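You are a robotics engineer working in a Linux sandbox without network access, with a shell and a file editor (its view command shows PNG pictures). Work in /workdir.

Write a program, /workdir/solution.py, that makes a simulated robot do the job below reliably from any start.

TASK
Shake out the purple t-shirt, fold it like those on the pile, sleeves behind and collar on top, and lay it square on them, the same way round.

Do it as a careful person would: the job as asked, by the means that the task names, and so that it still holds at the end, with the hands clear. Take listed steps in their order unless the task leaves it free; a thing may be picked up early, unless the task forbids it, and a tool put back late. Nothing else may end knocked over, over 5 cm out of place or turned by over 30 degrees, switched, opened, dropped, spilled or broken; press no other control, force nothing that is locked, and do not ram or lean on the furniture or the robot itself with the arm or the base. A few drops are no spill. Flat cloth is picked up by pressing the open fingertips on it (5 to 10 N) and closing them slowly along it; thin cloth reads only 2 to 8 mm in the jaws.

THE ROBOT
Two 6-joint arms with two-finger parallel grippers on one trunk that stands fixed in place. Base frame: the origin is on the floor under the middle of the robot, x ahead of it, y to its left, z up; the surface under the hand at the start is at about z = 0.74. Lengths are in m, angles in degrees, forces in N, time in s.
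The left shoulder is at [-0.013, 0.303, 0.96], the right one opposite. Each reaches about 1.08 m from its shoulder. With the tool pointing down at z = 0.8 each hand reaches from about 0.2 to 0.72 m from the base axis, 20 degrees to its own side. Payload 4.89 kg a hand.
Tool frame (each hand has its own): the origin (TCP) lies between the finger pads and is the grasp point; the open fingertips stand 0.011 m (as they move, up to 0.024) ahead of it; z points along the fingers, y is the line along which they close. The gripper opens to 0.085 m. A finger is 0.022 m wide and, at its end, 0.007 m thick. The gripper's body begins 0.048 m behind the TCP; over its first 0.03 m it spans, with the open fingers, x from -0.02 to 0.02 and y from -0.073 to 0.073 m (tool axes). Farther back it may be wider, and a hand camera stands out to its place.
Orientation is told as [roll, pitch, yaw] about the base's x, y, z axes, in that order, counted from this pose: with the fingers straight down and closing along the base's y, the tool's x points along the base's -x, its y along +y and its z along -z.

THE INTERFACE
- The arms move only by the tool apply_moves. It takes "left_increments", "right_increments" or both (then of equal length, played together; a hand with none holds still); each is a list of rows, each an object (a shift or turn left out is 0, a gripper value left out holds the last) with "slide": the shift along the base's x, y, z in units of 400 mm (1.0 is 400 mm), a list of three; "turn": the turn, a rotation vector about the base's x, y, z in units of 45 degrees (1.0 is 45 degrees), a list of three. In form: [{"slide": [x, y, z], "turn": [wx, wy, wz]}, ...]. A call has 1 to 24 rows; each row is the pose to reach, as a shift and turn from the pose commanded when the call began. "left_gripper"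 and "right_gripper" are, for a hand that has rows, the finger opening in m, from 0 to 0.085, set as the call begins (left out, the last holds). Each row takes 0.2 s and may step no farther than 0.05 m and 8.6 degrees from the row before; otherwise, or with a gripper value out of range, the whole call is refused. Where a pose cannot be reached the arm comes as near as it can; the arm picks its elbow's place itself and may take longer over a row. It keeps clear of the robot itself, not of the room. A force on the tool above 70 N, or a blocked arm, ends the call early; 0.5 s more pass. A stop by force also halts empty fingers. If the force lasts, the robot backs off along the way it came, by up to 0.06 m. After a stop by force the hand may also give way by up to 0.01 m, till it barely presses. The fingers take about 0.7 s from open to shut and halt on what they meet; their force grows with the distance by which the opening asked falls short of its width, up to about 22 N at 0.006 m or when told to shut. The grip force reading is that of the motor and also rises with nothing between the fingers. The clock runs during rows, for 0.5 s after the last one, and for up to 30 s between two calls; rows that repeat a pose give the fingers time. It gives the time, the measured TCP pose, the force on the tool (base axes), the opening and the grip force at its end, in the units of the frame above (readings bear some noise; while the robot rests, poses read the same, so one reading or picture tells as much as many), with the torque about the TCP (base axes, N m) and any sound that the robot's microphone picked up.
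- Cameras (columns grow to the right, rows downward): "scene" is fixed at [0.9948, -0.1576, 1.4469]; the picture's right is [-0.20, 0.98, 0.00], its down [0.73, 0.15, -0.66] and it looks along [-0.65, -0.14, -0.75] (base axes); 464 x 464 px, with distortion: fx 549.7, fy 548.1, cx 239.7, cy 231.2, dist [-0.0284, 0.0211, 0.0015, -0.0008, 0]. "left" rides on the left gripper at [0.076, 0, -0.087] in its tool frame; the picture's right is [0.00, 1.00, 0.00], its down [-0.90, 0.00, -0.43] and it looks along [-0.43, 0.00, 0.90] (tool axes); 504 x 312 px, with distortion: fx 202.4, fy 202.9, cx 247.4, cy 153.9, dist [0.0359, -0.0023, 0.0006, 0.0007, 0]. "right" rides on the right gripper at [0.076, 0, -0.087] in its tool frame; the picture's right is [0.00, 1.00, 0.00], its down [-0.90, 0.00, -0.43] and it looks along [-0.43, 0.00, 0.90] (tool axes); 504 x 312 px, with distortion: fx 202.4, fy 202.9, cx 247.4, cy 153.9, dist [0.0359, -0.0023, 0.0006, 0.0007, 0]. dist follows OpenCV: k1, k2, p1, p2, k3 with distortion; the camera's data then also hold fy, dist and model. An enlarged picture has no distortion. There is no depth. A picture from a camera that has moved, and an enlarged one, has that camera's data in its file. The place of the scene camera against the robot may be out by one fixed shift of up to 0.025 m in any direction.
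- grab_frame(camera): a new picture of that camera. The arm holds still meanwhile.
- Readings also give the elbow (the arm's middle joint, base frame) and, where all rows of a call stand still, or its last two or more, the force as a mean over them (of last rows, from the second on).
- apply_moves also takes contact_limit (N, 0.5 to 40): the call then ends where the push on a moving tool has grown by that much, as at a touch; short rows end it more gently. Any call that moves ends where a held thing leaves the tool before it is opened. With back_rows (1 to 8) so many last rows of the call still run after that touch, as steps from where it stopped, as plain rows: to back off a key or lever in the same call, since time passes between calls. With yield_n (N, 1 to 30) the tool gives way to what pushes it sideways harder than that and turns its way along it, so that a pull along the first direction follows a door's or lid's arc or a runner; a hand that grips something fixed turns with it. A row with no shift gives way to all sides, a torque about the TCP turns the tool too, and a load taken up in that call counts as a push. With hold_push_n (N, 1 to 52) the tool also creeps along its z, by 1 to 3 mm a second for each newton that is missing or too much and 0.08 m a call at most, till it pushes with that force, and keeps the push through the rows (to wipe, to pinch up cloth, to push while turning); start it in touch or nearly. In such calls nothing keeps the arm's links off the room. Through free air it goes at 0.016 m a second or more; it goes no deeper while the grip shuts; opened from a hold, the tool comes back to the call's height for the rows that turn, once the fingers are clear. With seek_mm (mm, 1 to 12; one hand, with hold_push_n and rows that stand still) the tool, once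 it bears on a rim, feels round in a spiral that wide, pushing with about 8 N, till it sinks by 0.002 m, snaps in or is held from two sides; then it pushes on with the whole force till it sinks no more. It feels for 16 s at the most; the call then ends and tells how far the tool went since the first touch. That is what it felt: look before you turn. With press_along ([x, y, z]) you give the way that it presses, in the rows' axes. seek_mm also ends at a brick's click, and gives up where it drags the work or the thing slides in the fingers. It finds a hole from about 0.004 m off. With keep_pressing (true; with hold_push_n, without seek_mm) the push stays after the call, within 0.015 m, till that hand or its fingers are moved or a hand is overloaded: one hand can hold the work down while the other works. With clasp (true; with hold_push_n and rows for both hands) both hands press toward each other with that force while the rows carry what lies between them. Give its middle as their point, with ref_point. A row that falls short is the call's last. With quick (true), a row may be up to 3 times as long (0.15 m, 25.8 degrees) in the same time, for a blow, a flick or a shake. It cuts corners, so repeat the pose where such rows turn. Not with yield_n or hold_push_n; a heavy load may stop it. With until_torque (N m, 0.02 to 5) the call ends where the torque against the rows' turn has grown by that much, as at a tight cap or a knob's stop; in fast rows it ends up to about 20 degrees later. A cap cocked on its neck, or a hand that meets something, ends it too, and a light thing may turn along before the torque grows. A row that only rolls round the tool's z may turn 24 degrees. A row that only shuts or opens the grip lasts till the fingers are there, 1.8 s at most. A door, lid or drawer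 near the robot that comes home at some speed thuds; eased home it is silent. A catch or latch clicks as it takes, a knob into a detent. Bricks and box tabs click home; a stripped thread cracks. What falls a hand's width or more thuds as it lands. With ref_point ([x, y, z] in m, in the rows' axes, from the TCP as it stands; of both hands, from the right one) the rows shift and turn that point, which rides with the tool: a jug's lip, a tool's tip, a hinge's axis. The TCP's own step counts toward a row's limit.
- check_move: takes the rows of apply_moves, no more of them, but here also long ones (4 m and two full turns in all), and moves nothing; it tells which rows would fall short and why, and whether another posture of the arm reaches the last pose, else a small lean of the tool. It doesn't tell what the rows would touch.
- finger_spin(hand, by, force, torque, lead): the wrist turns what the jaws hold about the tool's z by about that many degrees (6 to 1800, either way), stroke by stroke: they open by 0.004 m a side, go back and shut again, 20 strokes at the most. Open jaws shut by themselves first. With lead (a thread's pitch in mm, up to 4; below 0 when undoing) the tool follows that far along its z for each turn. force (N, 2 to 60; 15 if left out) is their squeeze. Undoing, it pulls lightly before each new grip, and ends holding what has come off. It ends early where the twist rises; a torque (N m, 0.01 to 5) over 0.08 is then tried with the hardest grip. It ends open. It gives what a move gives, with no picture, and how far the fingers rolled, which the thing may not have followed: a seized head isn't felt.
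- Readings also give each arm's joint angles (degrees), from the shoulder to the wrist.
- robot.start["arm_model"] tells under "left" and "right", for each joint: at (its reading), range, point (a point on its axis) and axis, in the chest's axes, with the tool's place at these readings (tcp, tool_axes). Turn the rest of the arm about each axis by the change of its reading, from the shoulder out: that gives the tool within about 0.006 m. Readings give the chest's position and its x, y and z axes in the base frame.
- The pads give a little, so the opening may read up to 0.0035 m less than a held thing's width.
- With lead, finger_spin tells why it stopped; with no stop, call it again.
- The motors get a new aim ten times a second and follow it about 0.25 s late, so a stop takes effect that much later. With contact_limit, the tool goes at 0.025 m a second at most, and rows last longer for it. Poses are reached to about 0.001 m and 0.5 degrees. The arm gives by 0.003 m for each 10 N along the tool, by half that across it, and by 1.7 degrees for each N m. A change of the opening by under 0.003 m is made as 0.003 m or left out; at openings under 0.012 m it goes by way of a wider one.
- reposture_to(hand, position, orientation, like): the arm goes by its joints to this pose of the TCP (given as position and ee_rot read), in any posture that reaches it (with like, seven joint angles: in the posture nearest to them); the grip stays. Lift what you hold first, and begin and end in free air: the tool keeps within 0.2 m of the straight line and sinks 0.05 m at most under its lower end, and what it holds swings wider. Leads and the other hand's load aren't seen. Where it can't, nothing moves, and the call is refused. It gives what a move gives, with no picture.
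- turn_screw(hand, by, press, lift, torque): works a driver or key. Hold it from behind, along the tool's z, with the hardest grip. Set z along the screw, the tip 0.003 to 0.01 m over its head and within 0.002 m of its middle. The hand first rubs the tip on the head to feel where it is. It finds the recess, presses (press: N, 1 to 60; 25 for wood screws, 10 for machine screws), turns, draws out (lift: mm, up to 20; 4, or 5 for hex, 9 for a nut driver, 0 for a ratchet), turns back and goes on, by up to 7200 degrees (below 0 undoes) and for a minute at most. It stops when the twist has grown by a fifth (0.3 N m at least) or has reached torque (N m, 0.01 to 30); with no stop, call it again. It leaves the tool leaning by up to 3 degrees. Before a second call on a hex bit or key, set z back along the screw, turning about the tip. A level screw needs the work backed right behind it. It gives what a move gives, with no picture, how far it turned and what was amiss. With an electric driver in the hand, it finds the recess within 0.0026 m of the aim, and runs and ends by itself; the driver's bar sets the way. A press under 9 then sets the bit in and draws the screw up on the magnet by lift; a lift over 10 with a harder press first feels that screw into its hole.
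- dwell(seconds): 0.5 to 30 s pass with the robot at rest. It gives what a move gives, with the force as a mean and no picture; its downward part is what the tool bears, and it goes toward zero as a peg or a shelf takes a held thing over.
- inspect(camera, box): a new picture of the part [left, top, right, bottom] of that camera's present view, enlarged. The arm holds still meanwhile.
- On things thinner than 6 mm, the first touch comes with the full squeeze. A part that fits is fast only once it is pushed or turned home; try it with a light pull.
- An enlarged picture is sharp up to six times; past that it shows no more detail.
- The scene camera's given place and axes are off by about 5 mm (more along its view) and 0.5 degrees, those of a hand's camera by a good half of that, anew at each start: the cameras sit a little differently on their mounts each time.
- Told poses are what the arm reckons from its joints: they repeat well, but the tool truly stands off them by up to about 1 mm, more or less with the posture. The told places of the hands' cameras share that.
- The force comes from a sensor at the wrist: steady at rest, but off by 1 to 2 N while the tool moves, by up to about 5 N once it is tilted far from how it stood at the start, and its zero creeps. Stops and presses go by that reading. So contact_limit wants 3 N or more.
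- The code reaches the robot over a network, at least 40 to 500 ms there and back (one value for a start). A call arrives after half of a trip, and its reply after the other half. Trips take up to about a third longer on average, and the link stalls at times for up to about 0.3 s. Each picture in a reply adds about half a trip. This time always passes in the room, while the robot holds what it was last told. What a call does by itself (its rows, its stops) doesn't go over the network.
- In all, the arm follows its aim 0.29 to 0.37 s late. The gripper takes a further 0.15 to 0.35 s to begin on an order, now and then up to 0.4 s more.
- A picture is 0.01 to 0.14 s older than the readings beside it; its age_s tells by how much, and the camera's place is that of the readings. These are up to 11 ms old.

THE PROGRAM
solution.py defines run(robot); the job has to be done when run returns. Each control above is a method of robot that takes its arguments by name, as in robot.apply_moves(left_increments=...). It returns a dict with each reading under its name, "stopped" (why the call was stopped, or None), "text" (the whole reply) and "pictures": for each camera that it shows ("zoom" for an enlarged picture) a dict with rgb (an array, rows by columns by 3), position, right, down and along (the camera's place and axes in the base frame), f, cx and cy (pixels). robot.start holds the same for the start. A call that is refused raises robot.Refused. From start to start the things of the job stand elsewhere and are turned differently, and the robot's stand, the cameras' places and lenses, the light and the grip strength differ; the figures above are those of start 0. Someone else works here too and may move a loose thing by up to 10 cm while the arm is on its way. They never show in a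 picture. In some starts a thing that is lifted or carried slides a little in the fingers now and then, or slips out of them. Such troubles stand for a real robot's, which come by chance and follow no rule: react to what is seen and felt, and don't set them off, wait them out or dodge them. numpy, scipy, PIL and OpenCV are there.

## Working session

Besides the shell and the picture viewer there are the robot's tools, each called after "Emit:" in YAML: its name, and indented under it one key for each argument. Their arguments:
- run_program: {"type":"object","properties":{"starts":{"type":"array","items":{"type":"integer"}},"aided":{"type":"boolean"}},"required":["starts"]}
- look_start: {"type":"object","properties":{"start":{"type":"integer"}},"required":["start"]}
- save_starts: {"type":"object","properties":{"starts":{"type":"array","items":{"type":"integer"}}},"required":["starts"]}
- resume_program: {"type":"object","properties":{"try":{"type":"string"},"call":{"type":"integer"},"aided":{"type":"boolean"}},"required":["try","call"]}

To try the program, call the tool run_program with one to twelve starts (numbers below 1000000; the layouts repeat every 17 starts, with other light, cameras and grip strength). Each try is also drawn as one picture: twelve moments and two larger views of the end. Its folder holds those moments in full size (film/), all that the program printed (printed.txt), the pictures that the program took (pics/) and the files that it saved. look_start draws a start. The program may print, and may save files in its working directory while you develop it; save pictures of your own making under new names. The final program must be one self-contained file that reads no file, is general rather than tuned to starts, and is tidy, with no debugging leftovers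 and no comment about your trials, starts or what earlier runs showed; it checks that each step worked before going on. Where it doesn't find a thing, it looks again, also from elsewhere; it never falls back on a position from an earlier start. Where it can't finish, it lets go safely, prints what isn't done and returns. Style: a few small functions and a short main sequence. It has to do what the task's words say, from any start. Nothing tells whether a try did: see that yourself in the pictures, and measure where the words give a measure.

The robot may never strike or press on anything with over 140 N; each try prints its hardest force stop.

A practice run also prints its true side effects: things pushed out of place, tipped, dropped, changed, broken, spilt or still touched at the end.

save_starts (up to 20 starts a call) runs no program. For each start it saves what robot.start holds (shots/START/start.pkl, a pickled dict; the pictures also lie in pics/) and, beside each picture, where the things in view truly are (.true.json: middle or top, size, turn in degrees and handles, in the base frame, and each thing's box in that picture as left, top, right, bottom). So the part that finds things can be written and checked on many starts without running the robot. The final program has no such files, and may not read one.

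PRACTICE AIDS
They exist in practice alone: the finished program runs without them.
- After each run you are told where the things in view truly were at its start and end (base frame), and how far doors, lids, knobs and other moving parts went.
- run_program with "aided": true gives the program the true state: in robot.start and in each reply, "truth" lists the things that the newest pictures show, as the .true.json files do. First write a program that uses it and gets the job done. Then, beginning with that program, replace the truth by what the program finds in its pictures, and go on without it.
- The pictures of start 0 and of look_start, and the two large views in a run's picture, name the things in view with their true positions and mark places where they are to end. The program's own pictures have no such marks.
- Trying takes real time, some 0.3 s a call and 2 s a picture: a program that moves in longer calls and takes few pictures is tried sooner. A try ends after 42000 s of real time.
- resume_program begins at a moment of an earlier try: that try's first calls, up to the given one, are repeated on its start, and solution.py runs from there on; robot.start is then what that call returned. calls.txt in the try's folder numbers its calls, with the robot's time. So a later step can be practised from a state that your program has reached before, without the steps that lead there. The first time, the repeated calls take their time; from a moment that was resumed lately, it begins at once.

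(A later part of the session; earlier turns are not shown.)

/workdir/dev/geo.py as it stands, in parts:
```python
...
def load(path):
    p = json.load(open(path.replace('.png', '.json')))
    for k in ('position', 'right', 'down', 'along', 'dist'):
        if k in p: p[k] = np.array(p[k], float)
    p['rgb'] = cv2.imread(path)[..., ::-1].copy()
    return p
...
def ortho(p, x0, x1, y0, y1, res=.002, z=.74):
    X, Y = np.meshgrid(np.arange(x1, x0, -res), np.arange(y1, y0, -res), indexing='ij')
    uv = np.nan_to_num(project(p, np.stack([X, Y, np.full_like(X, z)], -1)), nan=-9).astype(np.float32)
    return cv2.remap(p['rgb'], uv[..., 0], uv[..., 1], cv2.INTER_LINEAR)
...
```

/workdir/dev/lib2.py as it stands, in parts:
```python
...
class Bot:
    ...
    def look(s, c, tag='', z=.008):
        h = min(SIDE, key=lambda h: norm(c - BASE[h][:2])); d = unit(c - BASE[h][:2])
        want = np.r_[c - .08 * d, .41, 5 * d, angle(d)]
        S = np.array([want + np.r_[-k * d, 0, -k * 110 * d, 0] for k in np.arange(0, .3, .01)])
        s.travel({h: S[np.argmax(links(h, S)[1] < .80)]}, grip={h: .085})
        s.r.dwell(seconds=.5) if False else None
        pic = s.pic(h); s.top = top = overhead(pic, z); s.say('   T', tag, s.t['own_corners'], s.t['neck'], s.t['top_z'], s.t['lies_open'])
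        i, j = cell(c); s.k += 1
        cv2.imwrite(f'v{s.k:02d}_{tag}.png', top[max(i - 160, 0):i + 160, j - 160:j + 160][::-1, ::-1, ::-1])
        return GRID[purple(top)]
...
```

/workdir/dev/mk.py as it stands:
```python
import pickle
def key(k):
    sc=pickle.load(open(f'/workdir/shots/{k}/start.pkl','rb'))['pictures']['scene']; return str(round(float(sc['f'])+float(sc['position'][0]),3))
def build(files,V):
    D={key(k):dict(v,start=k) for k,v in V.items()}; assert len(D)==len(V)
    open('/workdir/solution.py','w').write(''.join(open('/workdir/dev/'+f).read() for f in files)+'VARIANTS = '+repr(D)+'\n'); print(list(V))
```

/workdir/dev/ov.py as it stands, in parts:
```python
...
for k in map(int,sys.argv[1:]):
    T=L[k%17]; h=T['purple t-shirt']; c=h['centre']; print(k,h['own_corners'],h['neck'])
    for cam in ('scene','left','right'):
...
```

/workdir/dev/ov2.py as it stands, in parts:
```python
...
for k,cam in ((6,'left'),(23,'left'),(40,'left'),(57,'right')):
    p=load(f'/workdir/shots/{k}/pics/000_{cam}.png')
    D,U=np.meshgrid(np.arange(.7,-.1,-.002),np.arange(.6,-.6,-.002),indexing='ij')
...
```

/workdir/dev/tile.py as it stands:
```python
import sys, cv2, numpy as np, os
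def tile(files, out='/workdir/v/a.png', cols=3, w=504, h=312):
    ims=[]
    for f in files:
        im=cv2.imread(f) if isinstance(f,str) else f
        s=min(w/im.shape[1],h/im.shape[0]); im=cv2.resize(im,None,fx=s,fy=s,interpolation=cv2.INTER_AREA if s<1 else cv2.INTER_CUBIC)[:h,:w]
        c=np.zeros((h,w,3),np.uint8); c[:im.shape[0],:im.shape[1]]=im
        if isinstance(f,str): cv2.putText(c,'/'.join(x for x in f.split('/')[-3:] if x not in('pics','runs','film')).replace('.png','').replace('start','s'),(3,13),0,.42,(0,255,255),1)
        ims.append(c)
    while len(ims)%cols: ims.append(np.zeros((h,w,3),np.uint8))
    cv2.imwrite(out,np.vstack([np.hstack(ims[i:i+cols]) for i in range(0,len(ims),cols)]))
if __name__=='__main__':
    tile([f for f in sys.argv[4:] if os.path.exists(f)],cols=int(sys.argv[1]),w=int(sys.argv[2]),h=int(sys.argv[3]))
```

View /workdir/runs/009_start1/film.png

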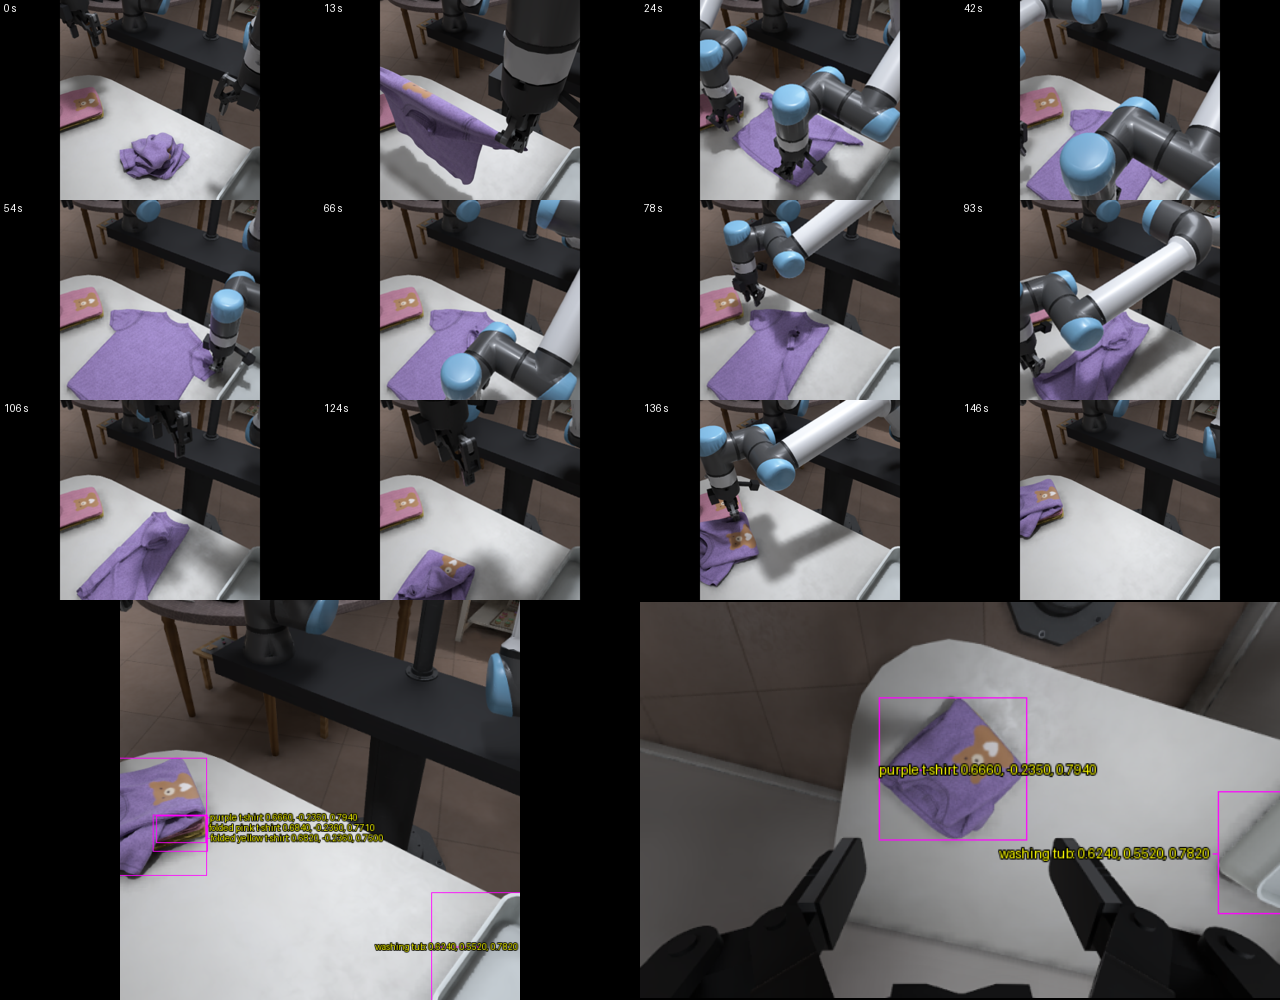

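```bash
cd /workdir; cat dev/vs.py; cat dev/mk5.py; python3 dev/vs.py 009 9 210 0 1 86 6 23; cat runs/009_start1/log.txt | cut -c1-230
```

```text
import sys,glob; sys.path.insert(0,'/workdir/dev')
from tile import *
run=sys.argv[1]; cols=int(sys.argv[2]); w=int(sys.argv[3]); rows=[]; skip=int(sys.argv[4])
for s in sys.argv[5:]:
    fs=sorted(glob.glob(f'/workdir/runs/{run}_start{s}/**/v[0-9]*.png',recursive=True))[skip:][-cols:] if skip<0 else sorted(glob.glob(f'/workdir/runs/{run}_start{s}/**/v[0-9]*.png',recursive=True))[skip:skip+cols]
    for f in fs:
        im=cv2.imread(f); im=np.clip(im*(200/max(60,np.percentile(im,90))),0,255).astype(np.uint8); cv2.putText(im,s+' '+os.path.basename(f)[1:-4],(3,18),0,.65,(0,0,255),2); rows.append(im)
    rows+=[np.zeros((w,w,3),np.uint8)]*(-len(fs)%cols)
tile(rows,cols=cols,w=w,h=w)
from mk import build
A=dict(side='sh',lean=45,hemy=.04,half='collar')
F1=[(.10,.48),(-.045,.48),(-.19,.48),(-.05,.47),(.09,.45),(.23,.42),(.18,.285),(.12,.155),(.07,.04),(.04,.015)]
F2=[(-.2,.46),(-.06,.46),(.085,.46),(.23,.44),(.20,.30),(.14,.17),(.08,.05),(.04,.015)]
F3=[(.2,.50),(.055,.50),(-.09,.50),(-.235,.48),(-.095,.44),(.05,.42),(.195,.42),(.21,.28),(.14,.155),(.07,.04),(.04,.015)]
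build(['lib2.py','e5.py'],{1:dict(A,T='s2d'),18:dict(A,lean=0,T='s2h'),35:dict(A,hemy=.08,T='s1d'),52:dict(A,hemy=.12,side='hs',T='f1h'),
 69:dict(A,side='2',T='s2h',force=18,top2=.16),86:dict(A,hemy=.06,top=.45,half='hem',T='f2h'),103:dict(A,lean=30,hemy=.06,top=.9,half='hem',hands=1,T='f1h'),120:dict(A,side='2',hemy=.06,top=.9,top2=.10,T='f2h'),
 6:dict(A,sg=-1,lay=1,half='auto',T='s2h'),23:dict(A,sg=1,lay=1,hemy=.07,half='auto',T='s2h'),40:dict(sg=-1,lay=-1,fling=[F1,F2,F3]),57:dict(sg=1,lay=0,fling=[F3,F1,F2])})
{'side': 'sh', 'lean': 45, 'hemy': 0.04, 'half': 'collar', 'T': 's2d', 'start': 1}
[pressed] t=4.7 r=69  | l [0.614 0.249 0.003] [  0   0 -60] Fz4.1 w0.0403 | r [0.718 0.066 0.002] [  0   0 -60] Fz4.1 w0.04
[pinched] t=8.1 r=205  | l [0.614 0.249 0.004] [  0   0 -60] Fz5.2 w0.0033 | r [0.719 0.067 0.004] [  0   0 -60] Fz7.6 w0.0041
[half] t=12.3 r=374  | l [0.78  0.347 0.377] [  0   0 -90] Fz-0.2 w0.003 | r [ 0.779 -0.127  0.376] [  0   0 -90] Fz0.2 w0.0037
[carried] t=16.7 r=524  | l [0.5   0.348 0.016] [  0   0 -90] Fz0.4 w0.003 | r [ 0.5   -0.129  0.015] [  0   0 -90] Fz0.7 w0.0037
   T sleeves [[0.752, 0.229, 0.746], [0.735, -0.076, 0.742], [0.501, -0.132, 0.753], [0.485, 0.317, 0.752]] [0.585, 0.092, 0.747] 0.771 0.65
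[pressed] t=27.1 r=651  | l [0.74  0.217 0.001] [  0   0 -93] Fz8.2 w0.0411 | r [ 0.723 -0.064  0.003] [ 0  0 87] Fz1.1 w0.0396
[pinched] t=28.5 r=692  | l [0.72  0.219 0.004] [  0   0 -93] Fz5.4 w0.0033 | r [ 0.704 -0.063  0.003] [ 0  0 87] Fz5.6 w0.003
[half] t=32.9 r=834  | l [0.44  0.286 0.386] [  0   0 -90] Fz-0.9 w0.003 | r [ 0.442 -0.015  0.389] [ 0  0 90] Fz-0.1 w0.003
[carried] t=38.1 r=980  | l [0.884 0.286 0.015] [  0   0 -90] Fz-0.4 w0.003 | r [ 0.883 -0.016  0.014] [ 0 -6 90] Fz0.9 w0.003
   T hem [[0.903, 0.309, 0.743], [0.902, -0.008, 0.743], [0.598, -0.09, 0.758], [0.582, 0.367, 0.754]] [0.493, 0.135, 0.742] 0.761 0.96
   fold s -1 0.226 0.309
[pressed] t=50.9 r=1116  | l [0.584 0.364 0.003] [  0  -6 -88] Fz4.8 w0.0403 | r [ 0.439 -0.439  0.3  ] [0 0 0] Fz0.8 w0.0296
[pinched] t=53.8 r=1174  | l [0.585 0.365 0.004] [  0  -6 -88] Fz6.2 w0.0033 | r [ 0.439 -0.439  0.3  ] [0 0 0] Fz0.6 w0.0296
[carried] t=57.0 r=1261  | l [0.592 0.115 0.03 ] [  2 -39 -88] Fz-1.0 w0.0033 | r [ 0.439 -0.439  0.3  ] [0 0 0] Fz1.2 w0.0296
   T sides [[0.852, 0.288, 0.745], [0.901, -0.006, 0.744], [0.599, -0.091, 0.757], [0.588, 0.121, 0.778]] [0.492, 0.133, 0.742] 0.788 0.73
   fold h -1 0.124 0.046
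[pressed] t=66.9 r=1409  | l [0.852 0.272 0.002] [0 0 2] Fz7.1 w0.0407 | r [ 0.44 -0.44  0.3 ] [0 0 0] Fz0.1 w0.0296
[pinched] t=68.3 r=1450  | l [0.853 0.252 0.003] [-1  0  2] Fz8.5 w0.0022 | r [ 0.44 -0.44  0.3 ] [0 0 0] Fz-0.1 w0.0296
[carried] t=70.3 r=1503  | l [0.852 0.238 0.024] [  2 -39   2] Fz-0.7 w0.0022 | r [ 0.44 -0.44  0.3 ] [0 0 0] Fz0.7 w0.0296
   T sideh [[0.862, 0.273, 0.752], [0.901, -0.006, 0.744], [0.599, -0.091, 0.757], [0.588, 0.124, 0.776]] [0.492, 0.133, 0.742] 0.787 0.73
   fold s 1 0.219 0.31
[pressed] t=81.2 r=1614  | l [ 0.602 -0.08   0.002] [0 0 2] Fz6.0 w0.04 | r [ 0.439 -0.44   0.3  ] [0 0 0] Fz1.1 w0.0296
[pinched] t=82.6 r=1648  | l [ 0.601 -0.061  0.004] [0 0 2] Fz7.5 w0.0037 | r [ 0.439 -0.44   0.3  ] [0 0 0] Fz1.1 w0.0296
[carried] t=85.9 r=1725  | l [0.592 0.146 0.029] [-1 39  2] Fz1.7 w0.0033 | r [ 0.44 -0.44  0.3 ] [0 0 0] Fz1.0 w0.0296
   T sides [[0.862, 0.273, 0.752], [0.877, -0.007, 0.753], [0.595, 0.168, 0.757], [0.583, 0.135, 0.758]] [0.492, 0.133, 0.742] 0.781 0.56
   fold h 1 0.137 0.029
[pressed] t=95.3 r=1817  | l [0.881 0.013 0.003] [-7  0  2] Fz2.9 w0.04 | r [ 0.439 -0.44   0.3  ] [0 0 0] Fz1.6 w0.0296
[pinched] t=97.3 r=1861  | l [0.881 0.034 0.004] [-6  0  2] Fz7.5 w0.0044 | r [ 0.439 -0.44   0.3  ] [0 0 0] Fz1.5 w0.0296
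[carried] t=100.3 r=1925  | l [0.876 0.07  0.022] [-2 39  2] Fz1.1 w0.0044 | r [ 0.439 -0.44   0.3  ] [0 0 0] Fz1.4 w0.0296
   T sideh [[0.862, 0.273, 0.752], [0.898, 0.062, 0.765], [0.595, 0.167, 0.757], [0.584, 0.135, 0.758]] [0.492, 0.133, 0.742] 0.78 0.54
   strip 0.204 0.419
   plan trouble 0.000
[pressed] t=111.5 r=2010  | l [0.493 0.187 0.004] [  0   0 -89] Fz4.7 w0.0403 | r [0.506 0.068 0.006] [  0 -13  91] Fz2.0 w0.0396
[pinched] t=113.5 r=2063  | l [0.514 0.188 0.005] [  0   0 -89] Fz9.9 w0.0 | r [0.527 0.069 0.006] [  0 -13  91] Fz9.1 w0.0041
[STOP] t=114.9 r=2098 stopped in row 3 (left hand): the held thing left the tool; the commanded pose i | l [0.577 0.189 0.068] [  7   0 -89] Fz0.1 w0.0 | r [0.586 0.067 0.067] [13 -6 91] Fz0.8 w0.0033
   SHORT left [  0.702   0.191   0.153  19.496   0.375 -88.898] [  0.577   0.189   0.068   7.001   0.01  -89.094] clock: 114.9
left_position: [0.5796, 0.189, 0.8307]
left_ee_rot: [-7.0, 0.1, -89.1]
left_ft_force: [0.5, 0.7, 0.1]
left_ft_torque: [-0.09, 0.05, 0.01]
left_gripper_width: 0.0
left_grip_force: 28.4
left_joint angles: [9.8, 26.1, 0.0, 105.3, 124.5, 88.8, -79.3]
left_elbow: [0.243, 0.3809, 1.3417]
righ
   SHORT right [  0.704   0.07    0.153  19.746 -12.623  91.102] [ 0.586  0.067  0.067 13.268 -5.997 91.118] clock: 114.9
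left_position: [0.5796, 0.189, 0.8307]
left_ee_rot: [-7.0, 0.1, -89.1]
left_ft_force: [0.5, 0.7, 0.1]
left_ft_torque: [-0.09, 0.05, 0.01]
left_gripper_width: 0.0
left_grip_force: 28.4
left_joint angles: [9.8, 26.1, 0.0, 105.3, 124.5, 88.8, -79.3]
left_elbow: [0.243, 0.3809, 1.3417]
righ
[half] t=114.9 r=2098 stopped in row 3 (left hand): the held thing left the tool; the commanded pose i | l [0.577 0.189 0.068] [  7   0 -89] Fz0.1 w0.0 | r [0.586 0.067 0.067] [13 -6 91] Fz0.8 w0.0033
[carried] t=118.3 r=2187  | l [0.891 0.195 0.043] [ 13  20 -89] Fz2.3 w0.0 | r [0.884 0.073 0.043] [ -6 -13  91] Fz0.4 w0.0033
   T half [[0.859, 0.28, 0.752], [0.931, 0.075, 0.763], [0.804, 0.161, 0.753], [0.817, 0.134, 0.749]] [0.852, 0.09, 0.77] 0.803 0.32
   package 0.22 0.204
   plan trouble 0.020
left [[  0.76    0.037   0.    -44.858  -7.617   9.638]
 [  0.757   0.057   0.06  -12.817  -2.176   9.638]
 [  0.731  -0.001   0.12    0.      0.    -10.681]
 [  0.712  -0.041   0.12    0.      0.    -31.   ]
 [  0.65   -0.144   0.125  -3.348  -5.572 -31.   ]
 [  0.6    -0.227   0.1   -13.391 -22.286 -31.   ]
 [  0.579  -0.261   0.075 -22.31  -24.51  -31.   ]]
right [[  0.907   0.062   0.    -19.225  -3.265 189.638]
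 [  0.904   0.082   0.06   -7.376 -34.218 189.638]
 [  0.878  -0.029   0.12   -4.819 -25.55  169.319]
 [  0.84   -0.118   0.12   -1.124 -14.491 149.   ]
 [  0.778  -0.221   0.125   1.1   -23.41  149.   ]
 [  0.728  -0.304   0.1    -3.372 -43.473 149.   ]
 [  0.707  -0.338   0.075 -15.639 -51.268 149.   ]]
[pressed] t=130.5 r=2327  | l [0.773 0.039 0.016] [-45  -8  10] Fz1.8 w0.0403 | r [0.913 0.063 0.009] [-19  -3 190] Fz2.4 w0.0403
[pinched] t=132.5 r=2399  | l [0.773 0.061 0.016] [-45  -8  10] Fz7.7 w0.0067 | r [0.912 0.085 0.008] [-19  -4 190] Fz8.9 w0.0078
[half] t=135.9 r=2549  | l [ 0.712 -0.043  0.116] [  0   0 -31] Fz-0.2 w0.0059 | r [ 0.839 -0.118  0.114] [ -1 -15 149] Fz-0.2 w0.007
   SHORT right [  0.707  -0.338   0.075 -15.639 -51.268 149.   ] [  0.714  -0.327   0.083 -11.578 -48.349 148.579] clock: 139.5
left_position: [0.5708, -0.2698, 0.8347]
left_ee_rot: [32.5, -6.2, -32.7]
left_ft_force: [3.9, -1.3, -0.1]
left_ft_torque: [-0.15, 0.06, 0.04]
left_gripper_width: 0.0048
left_grip_force: 42.8
left_joint angles: [53.2, 69.0, 0.0, 30.2, 92.3, 122.3, 24.3]
left_elbow: [0.292, 0.0981, 1.112
[carried] t=139.5 r=2648  | l [ 0.579 -0.261  0.075] [-22 -24 -31] Fz-0.1 w0.0048 | r [ 0.714 -0.327  0.083] [-12 -48 149] Fz1.0 w0.0067
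   SHORT left [  0.565  -0.277   0.149 -22.234 -24.416 -30.891] [  0.564  -0.276   0.108 -22.226 -24.291 -30.997] clock: 141.5
left_position: [0.5554, -0.2852, 0.8673]
left_ee_rot: [32.4, -6.2, -32.8]
left_ft_force: [1.3, 0.1, -0.9]
left_ft_torque: [-0.01, 0.16, 0.08]
left_gripper_width: 0.03
left_grip_force: 0.0
left_joint angles: [54.6, 69.8, 0.0, 23.5, 85.6, 122.2, 25.8]
left_elbow: [0.286, 0.0908, 1.107]
ri
   SHORT right [  0.707  -0.357   0.149 -11.578 -48.349 148.579] [  0.714  -0.334   0.09  -12.23  -47.908 148.188] clock: 141.5
left_position: [0.5554, -0.2852, 0.8673]
left_ee_rot: [32.4, -6.2, -32.8]
left_ft_force: [1.3, 0.1, -0.9]
left_ft_torque: [-0.01, 0.16, 0.08]
left_gripper_width: 0.03
left_grip_force: 0.0
left_joint angles: [54.6, 69.8, 0.0, 23.5, 85.6, 122.2, 25.8]
left_elbow: [0.286, 0.0908, 1.107]
ri
   T placed [[0.784, -0.147, 0.749], [0.728, -0.347, 0.797], [0.686, -0.207, 0.787], [0.677, -0.236, 0.791]] [0.737, -0.286, 0.787] 0.821 0.31
```

View /workdir/v/a.png

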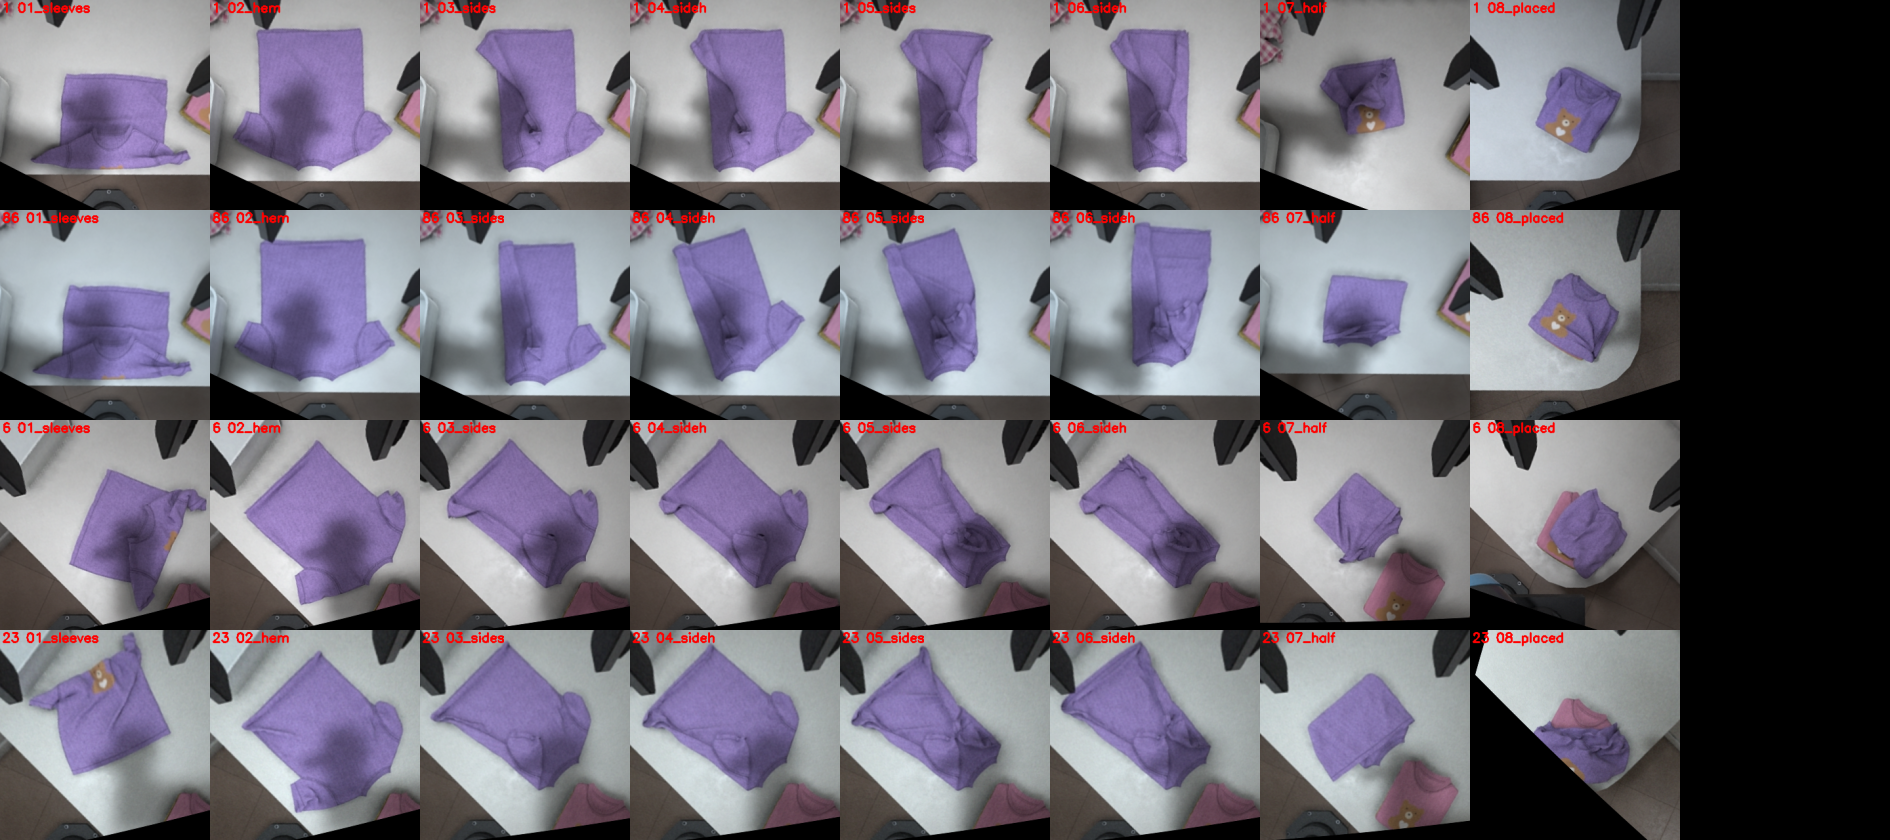

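```bash
cd /workdir; python3 dev/vs.py 009 8 240 0 18 35 52 69 103 120; cat dev/geo.py dev/tile.py
```

```text
import numpy as np, cv2, json, pickle
def load(path):
    p = json.load(open(path.replace('.png', '.json')))
    for k in ('position', 'right', 'down', 'along', 'dist'):
        if k in p: p[k] = np.array(p[k], float)
    p['rgb'] = cv2.imread(path)[..., ::-1].copy()
    return p
def project(p, P):
    d = P - p['position']
    z = d @ p['along']; z = np.where(z > 1e-3, z, np.nan)
    x = d @ p['right'] / z; y = d @ p['down'] / z
    k1, k2, p1, p2, k3 = p.get('dist', np.zeros(5))
    r2 = x * x + y * y
    g = np.where(r2 < 4, 1 + k1 * r2 + k2 * r2 ** 2 + k3 * r2 ** 3, np.nan)
    xd = x * g + 2 * p1 * x * y + p2 * (r2 + 2 * x * x); yd = y * g + p1 * (r2 + 2 * y * y) + 2 * p2 * x * y
    return np.stack([p['f'] * xd + p['cx'], p.get('fy', p['f']) * yd + p['cy']], -1)
def ortho(p, x0, x1, y0, y1, res=.002, z=.74):
    X, Y = np.meshgrid(np.arange(x1, x0, -res), np.arange(y1, y0, -res), indexing='ij')
    uv = np.nan_to_num(project(p, np.stack([X, Y, np.full_like(X, z)], -1)), nan=-9).astype(np.float32)
    return cv2.remap(p['rgb'], uv[..., 0], uv[..., 1], cv2.INTER_LINEAR)
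def stretch(side, tcp, zt):
    """wrist distance from the shoulder (limit 0.817)"""
    B = np.array([.06, .42 * side, .96]); W = tcp - .242 * zt - B
    r = np.hypot(W[..., 0], W[..., 1]); phi = np.arctan2(W[..., 1], W[..., 0]) + side * np.arcsin(np.clip(.134 / r, -1, 1))
    n = side * np.stack([np.sin(phi), -np.cos(phi), 0 * phi], -1)
    a = np.cross(n, zt) * side; a /= np.linalg.norm(a, axis=-1, keepdims=True)
    return np.linalg.norm(W - .134 * n - .1 * a, axis=-1)
import sys, cv2, numpy as np, os
def tile(files, out='/workdir/v/a.png', cols=3, w=504, h=312):
    ims=[]
    for f in files:
        im=cv2.imread(f) if isinstance(f,str) else f
        s=min(w/im.shape[1],h/im.shape[0]); im=cv2.resize(im,None,fx=s,fy=s,interpolation=cv2.INTER_AREA if s<1 else cv2.INTER_CUBIC)[:h,:w]
        c=np.zeros((h,w,3),np.uint8); c[:im.shape[0],:im.shape[1]]=im
        if isinstance(f,str): cv2.putText(c,'/'.join(x for x in f.split('/')[-3:] if x not in('pics','runs','film')).replace('.png','').replace('start','s'),(3,13),0,.42,(0,255,255),1)
        ims.append(c)
    while len(ims)%cols: ims.append(np.zeros((h,w,3),np.uint8))
    cv2.imwrite(out,np.vstack([np.hstack(ims[i:i+cols]) for i in range(0,len(ims),cols)]))
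if __name__=='__main__':
    tile([f for f in sys.argv[4:] if os.path.exists(f)],cols=int(sys.argv[1]),w=int(sys.argv[2]),h=int(sys.argv[3]))
```

View /workdir/v/a.png

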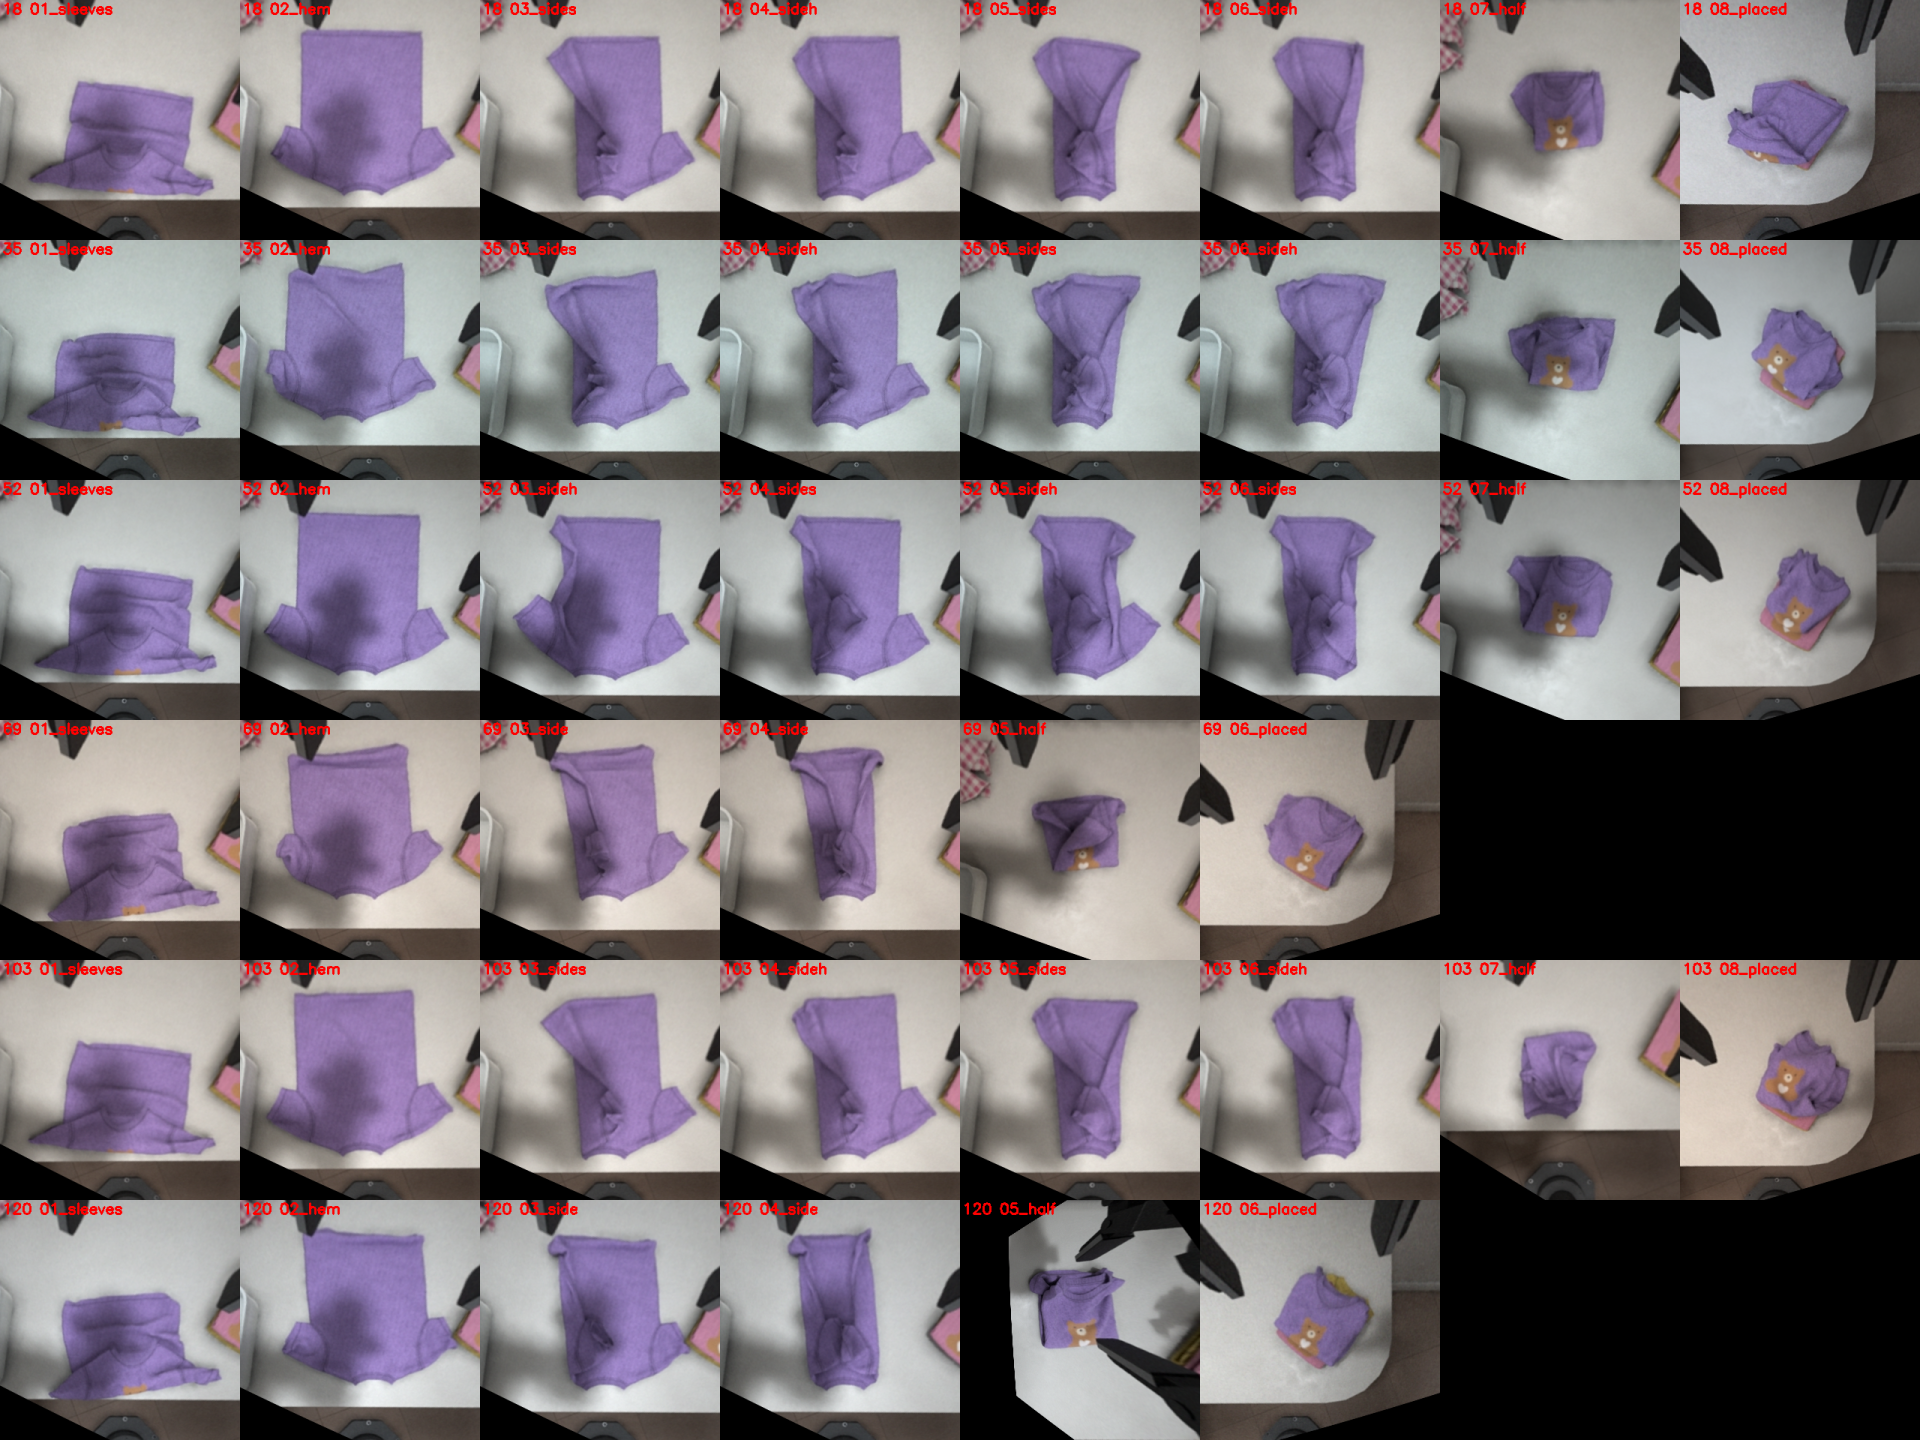

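```bash
cd /workdir; cat > dev/heaps.py <<'E'
import sys; sys.path.insert(0,'/workdir/dev')
from geo import *; from tile import tile; from lay import L
import lib2
ims=[]
for k in range(17):
    h=L[k]['purple t-shirt']; c=np.array(h['centre'][:2]); best=None
    for cam in ('scene','left','right'):
        p=load(f'/workdir/shots/{k}/pics/000_{cam}.png'); o=ortho(p,c[0]-.2,c[0]+.2,c[1]-.2,c[1]+.2,.00125,.75)
        r,g,b=o.astype(float).transpose(2,0,1); m=((b-g)/(r+g+b+40)>.075)&(b>r)
        sc=(o.sum(2)>0).mean()*(m.mean()>.12)+(cam=='scene')*.15
        if best is None or sc>best[0]: best=sc,o,cam
    o=np.ascontiguousarray(best[1][...,::-1])
    for nm,q in zip(('H0','H1','S2','S3','N'),h['own_corners']+[h['neck']]):
        u=(int((c[1]+.2-q[1])/.00125),int((c[0]+.2-q[0])/.00125)); cv2.circle(o,u,3,(0,255,0),-1); cv2.putText(o,nm+' %d'%round((q[2]-.74)*1000),u,0,.4,(0,255,255),1)
    cv2.putText(o,f'{k} {best[2]}',(3,15),0,.6,(0,0,255),2); ims.append(o)
tile(ims,cols=6,w=320,h=320)
E
python3 dev/heaps.py; which gcc cc g++ clang tcc; python3 -c "import numba" 
```

```text
which: no gcc in (/usr/local/sbin:/usr/local/bin:/usr/sbin:/usr/bin:/sbin:/bin)
which: no cc in (/usr/local/sbin:/usr/local/bin:/usr/sbin:/usr/bin:/sbin:/bin)
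which: no g++ in (/usr/local/sbin:/usr/local/bin:/usr/sbin:/usr/bin:/sbin:/bin)
which: no clang in (/usr/local/sbin:/usr/local/bin:/usr/sbin:/usr/bin:/sbin:/bin)
which: no tcc in (/usr/local/sbin:/usr/local/bin:/usr/sbin:/usr/bin:/sbin:/bin)
Traceback (most recent call last):
  File "<string>", line 1, in <module>
    import numba
ModuleNotFoundError: No module named 'numba'
```

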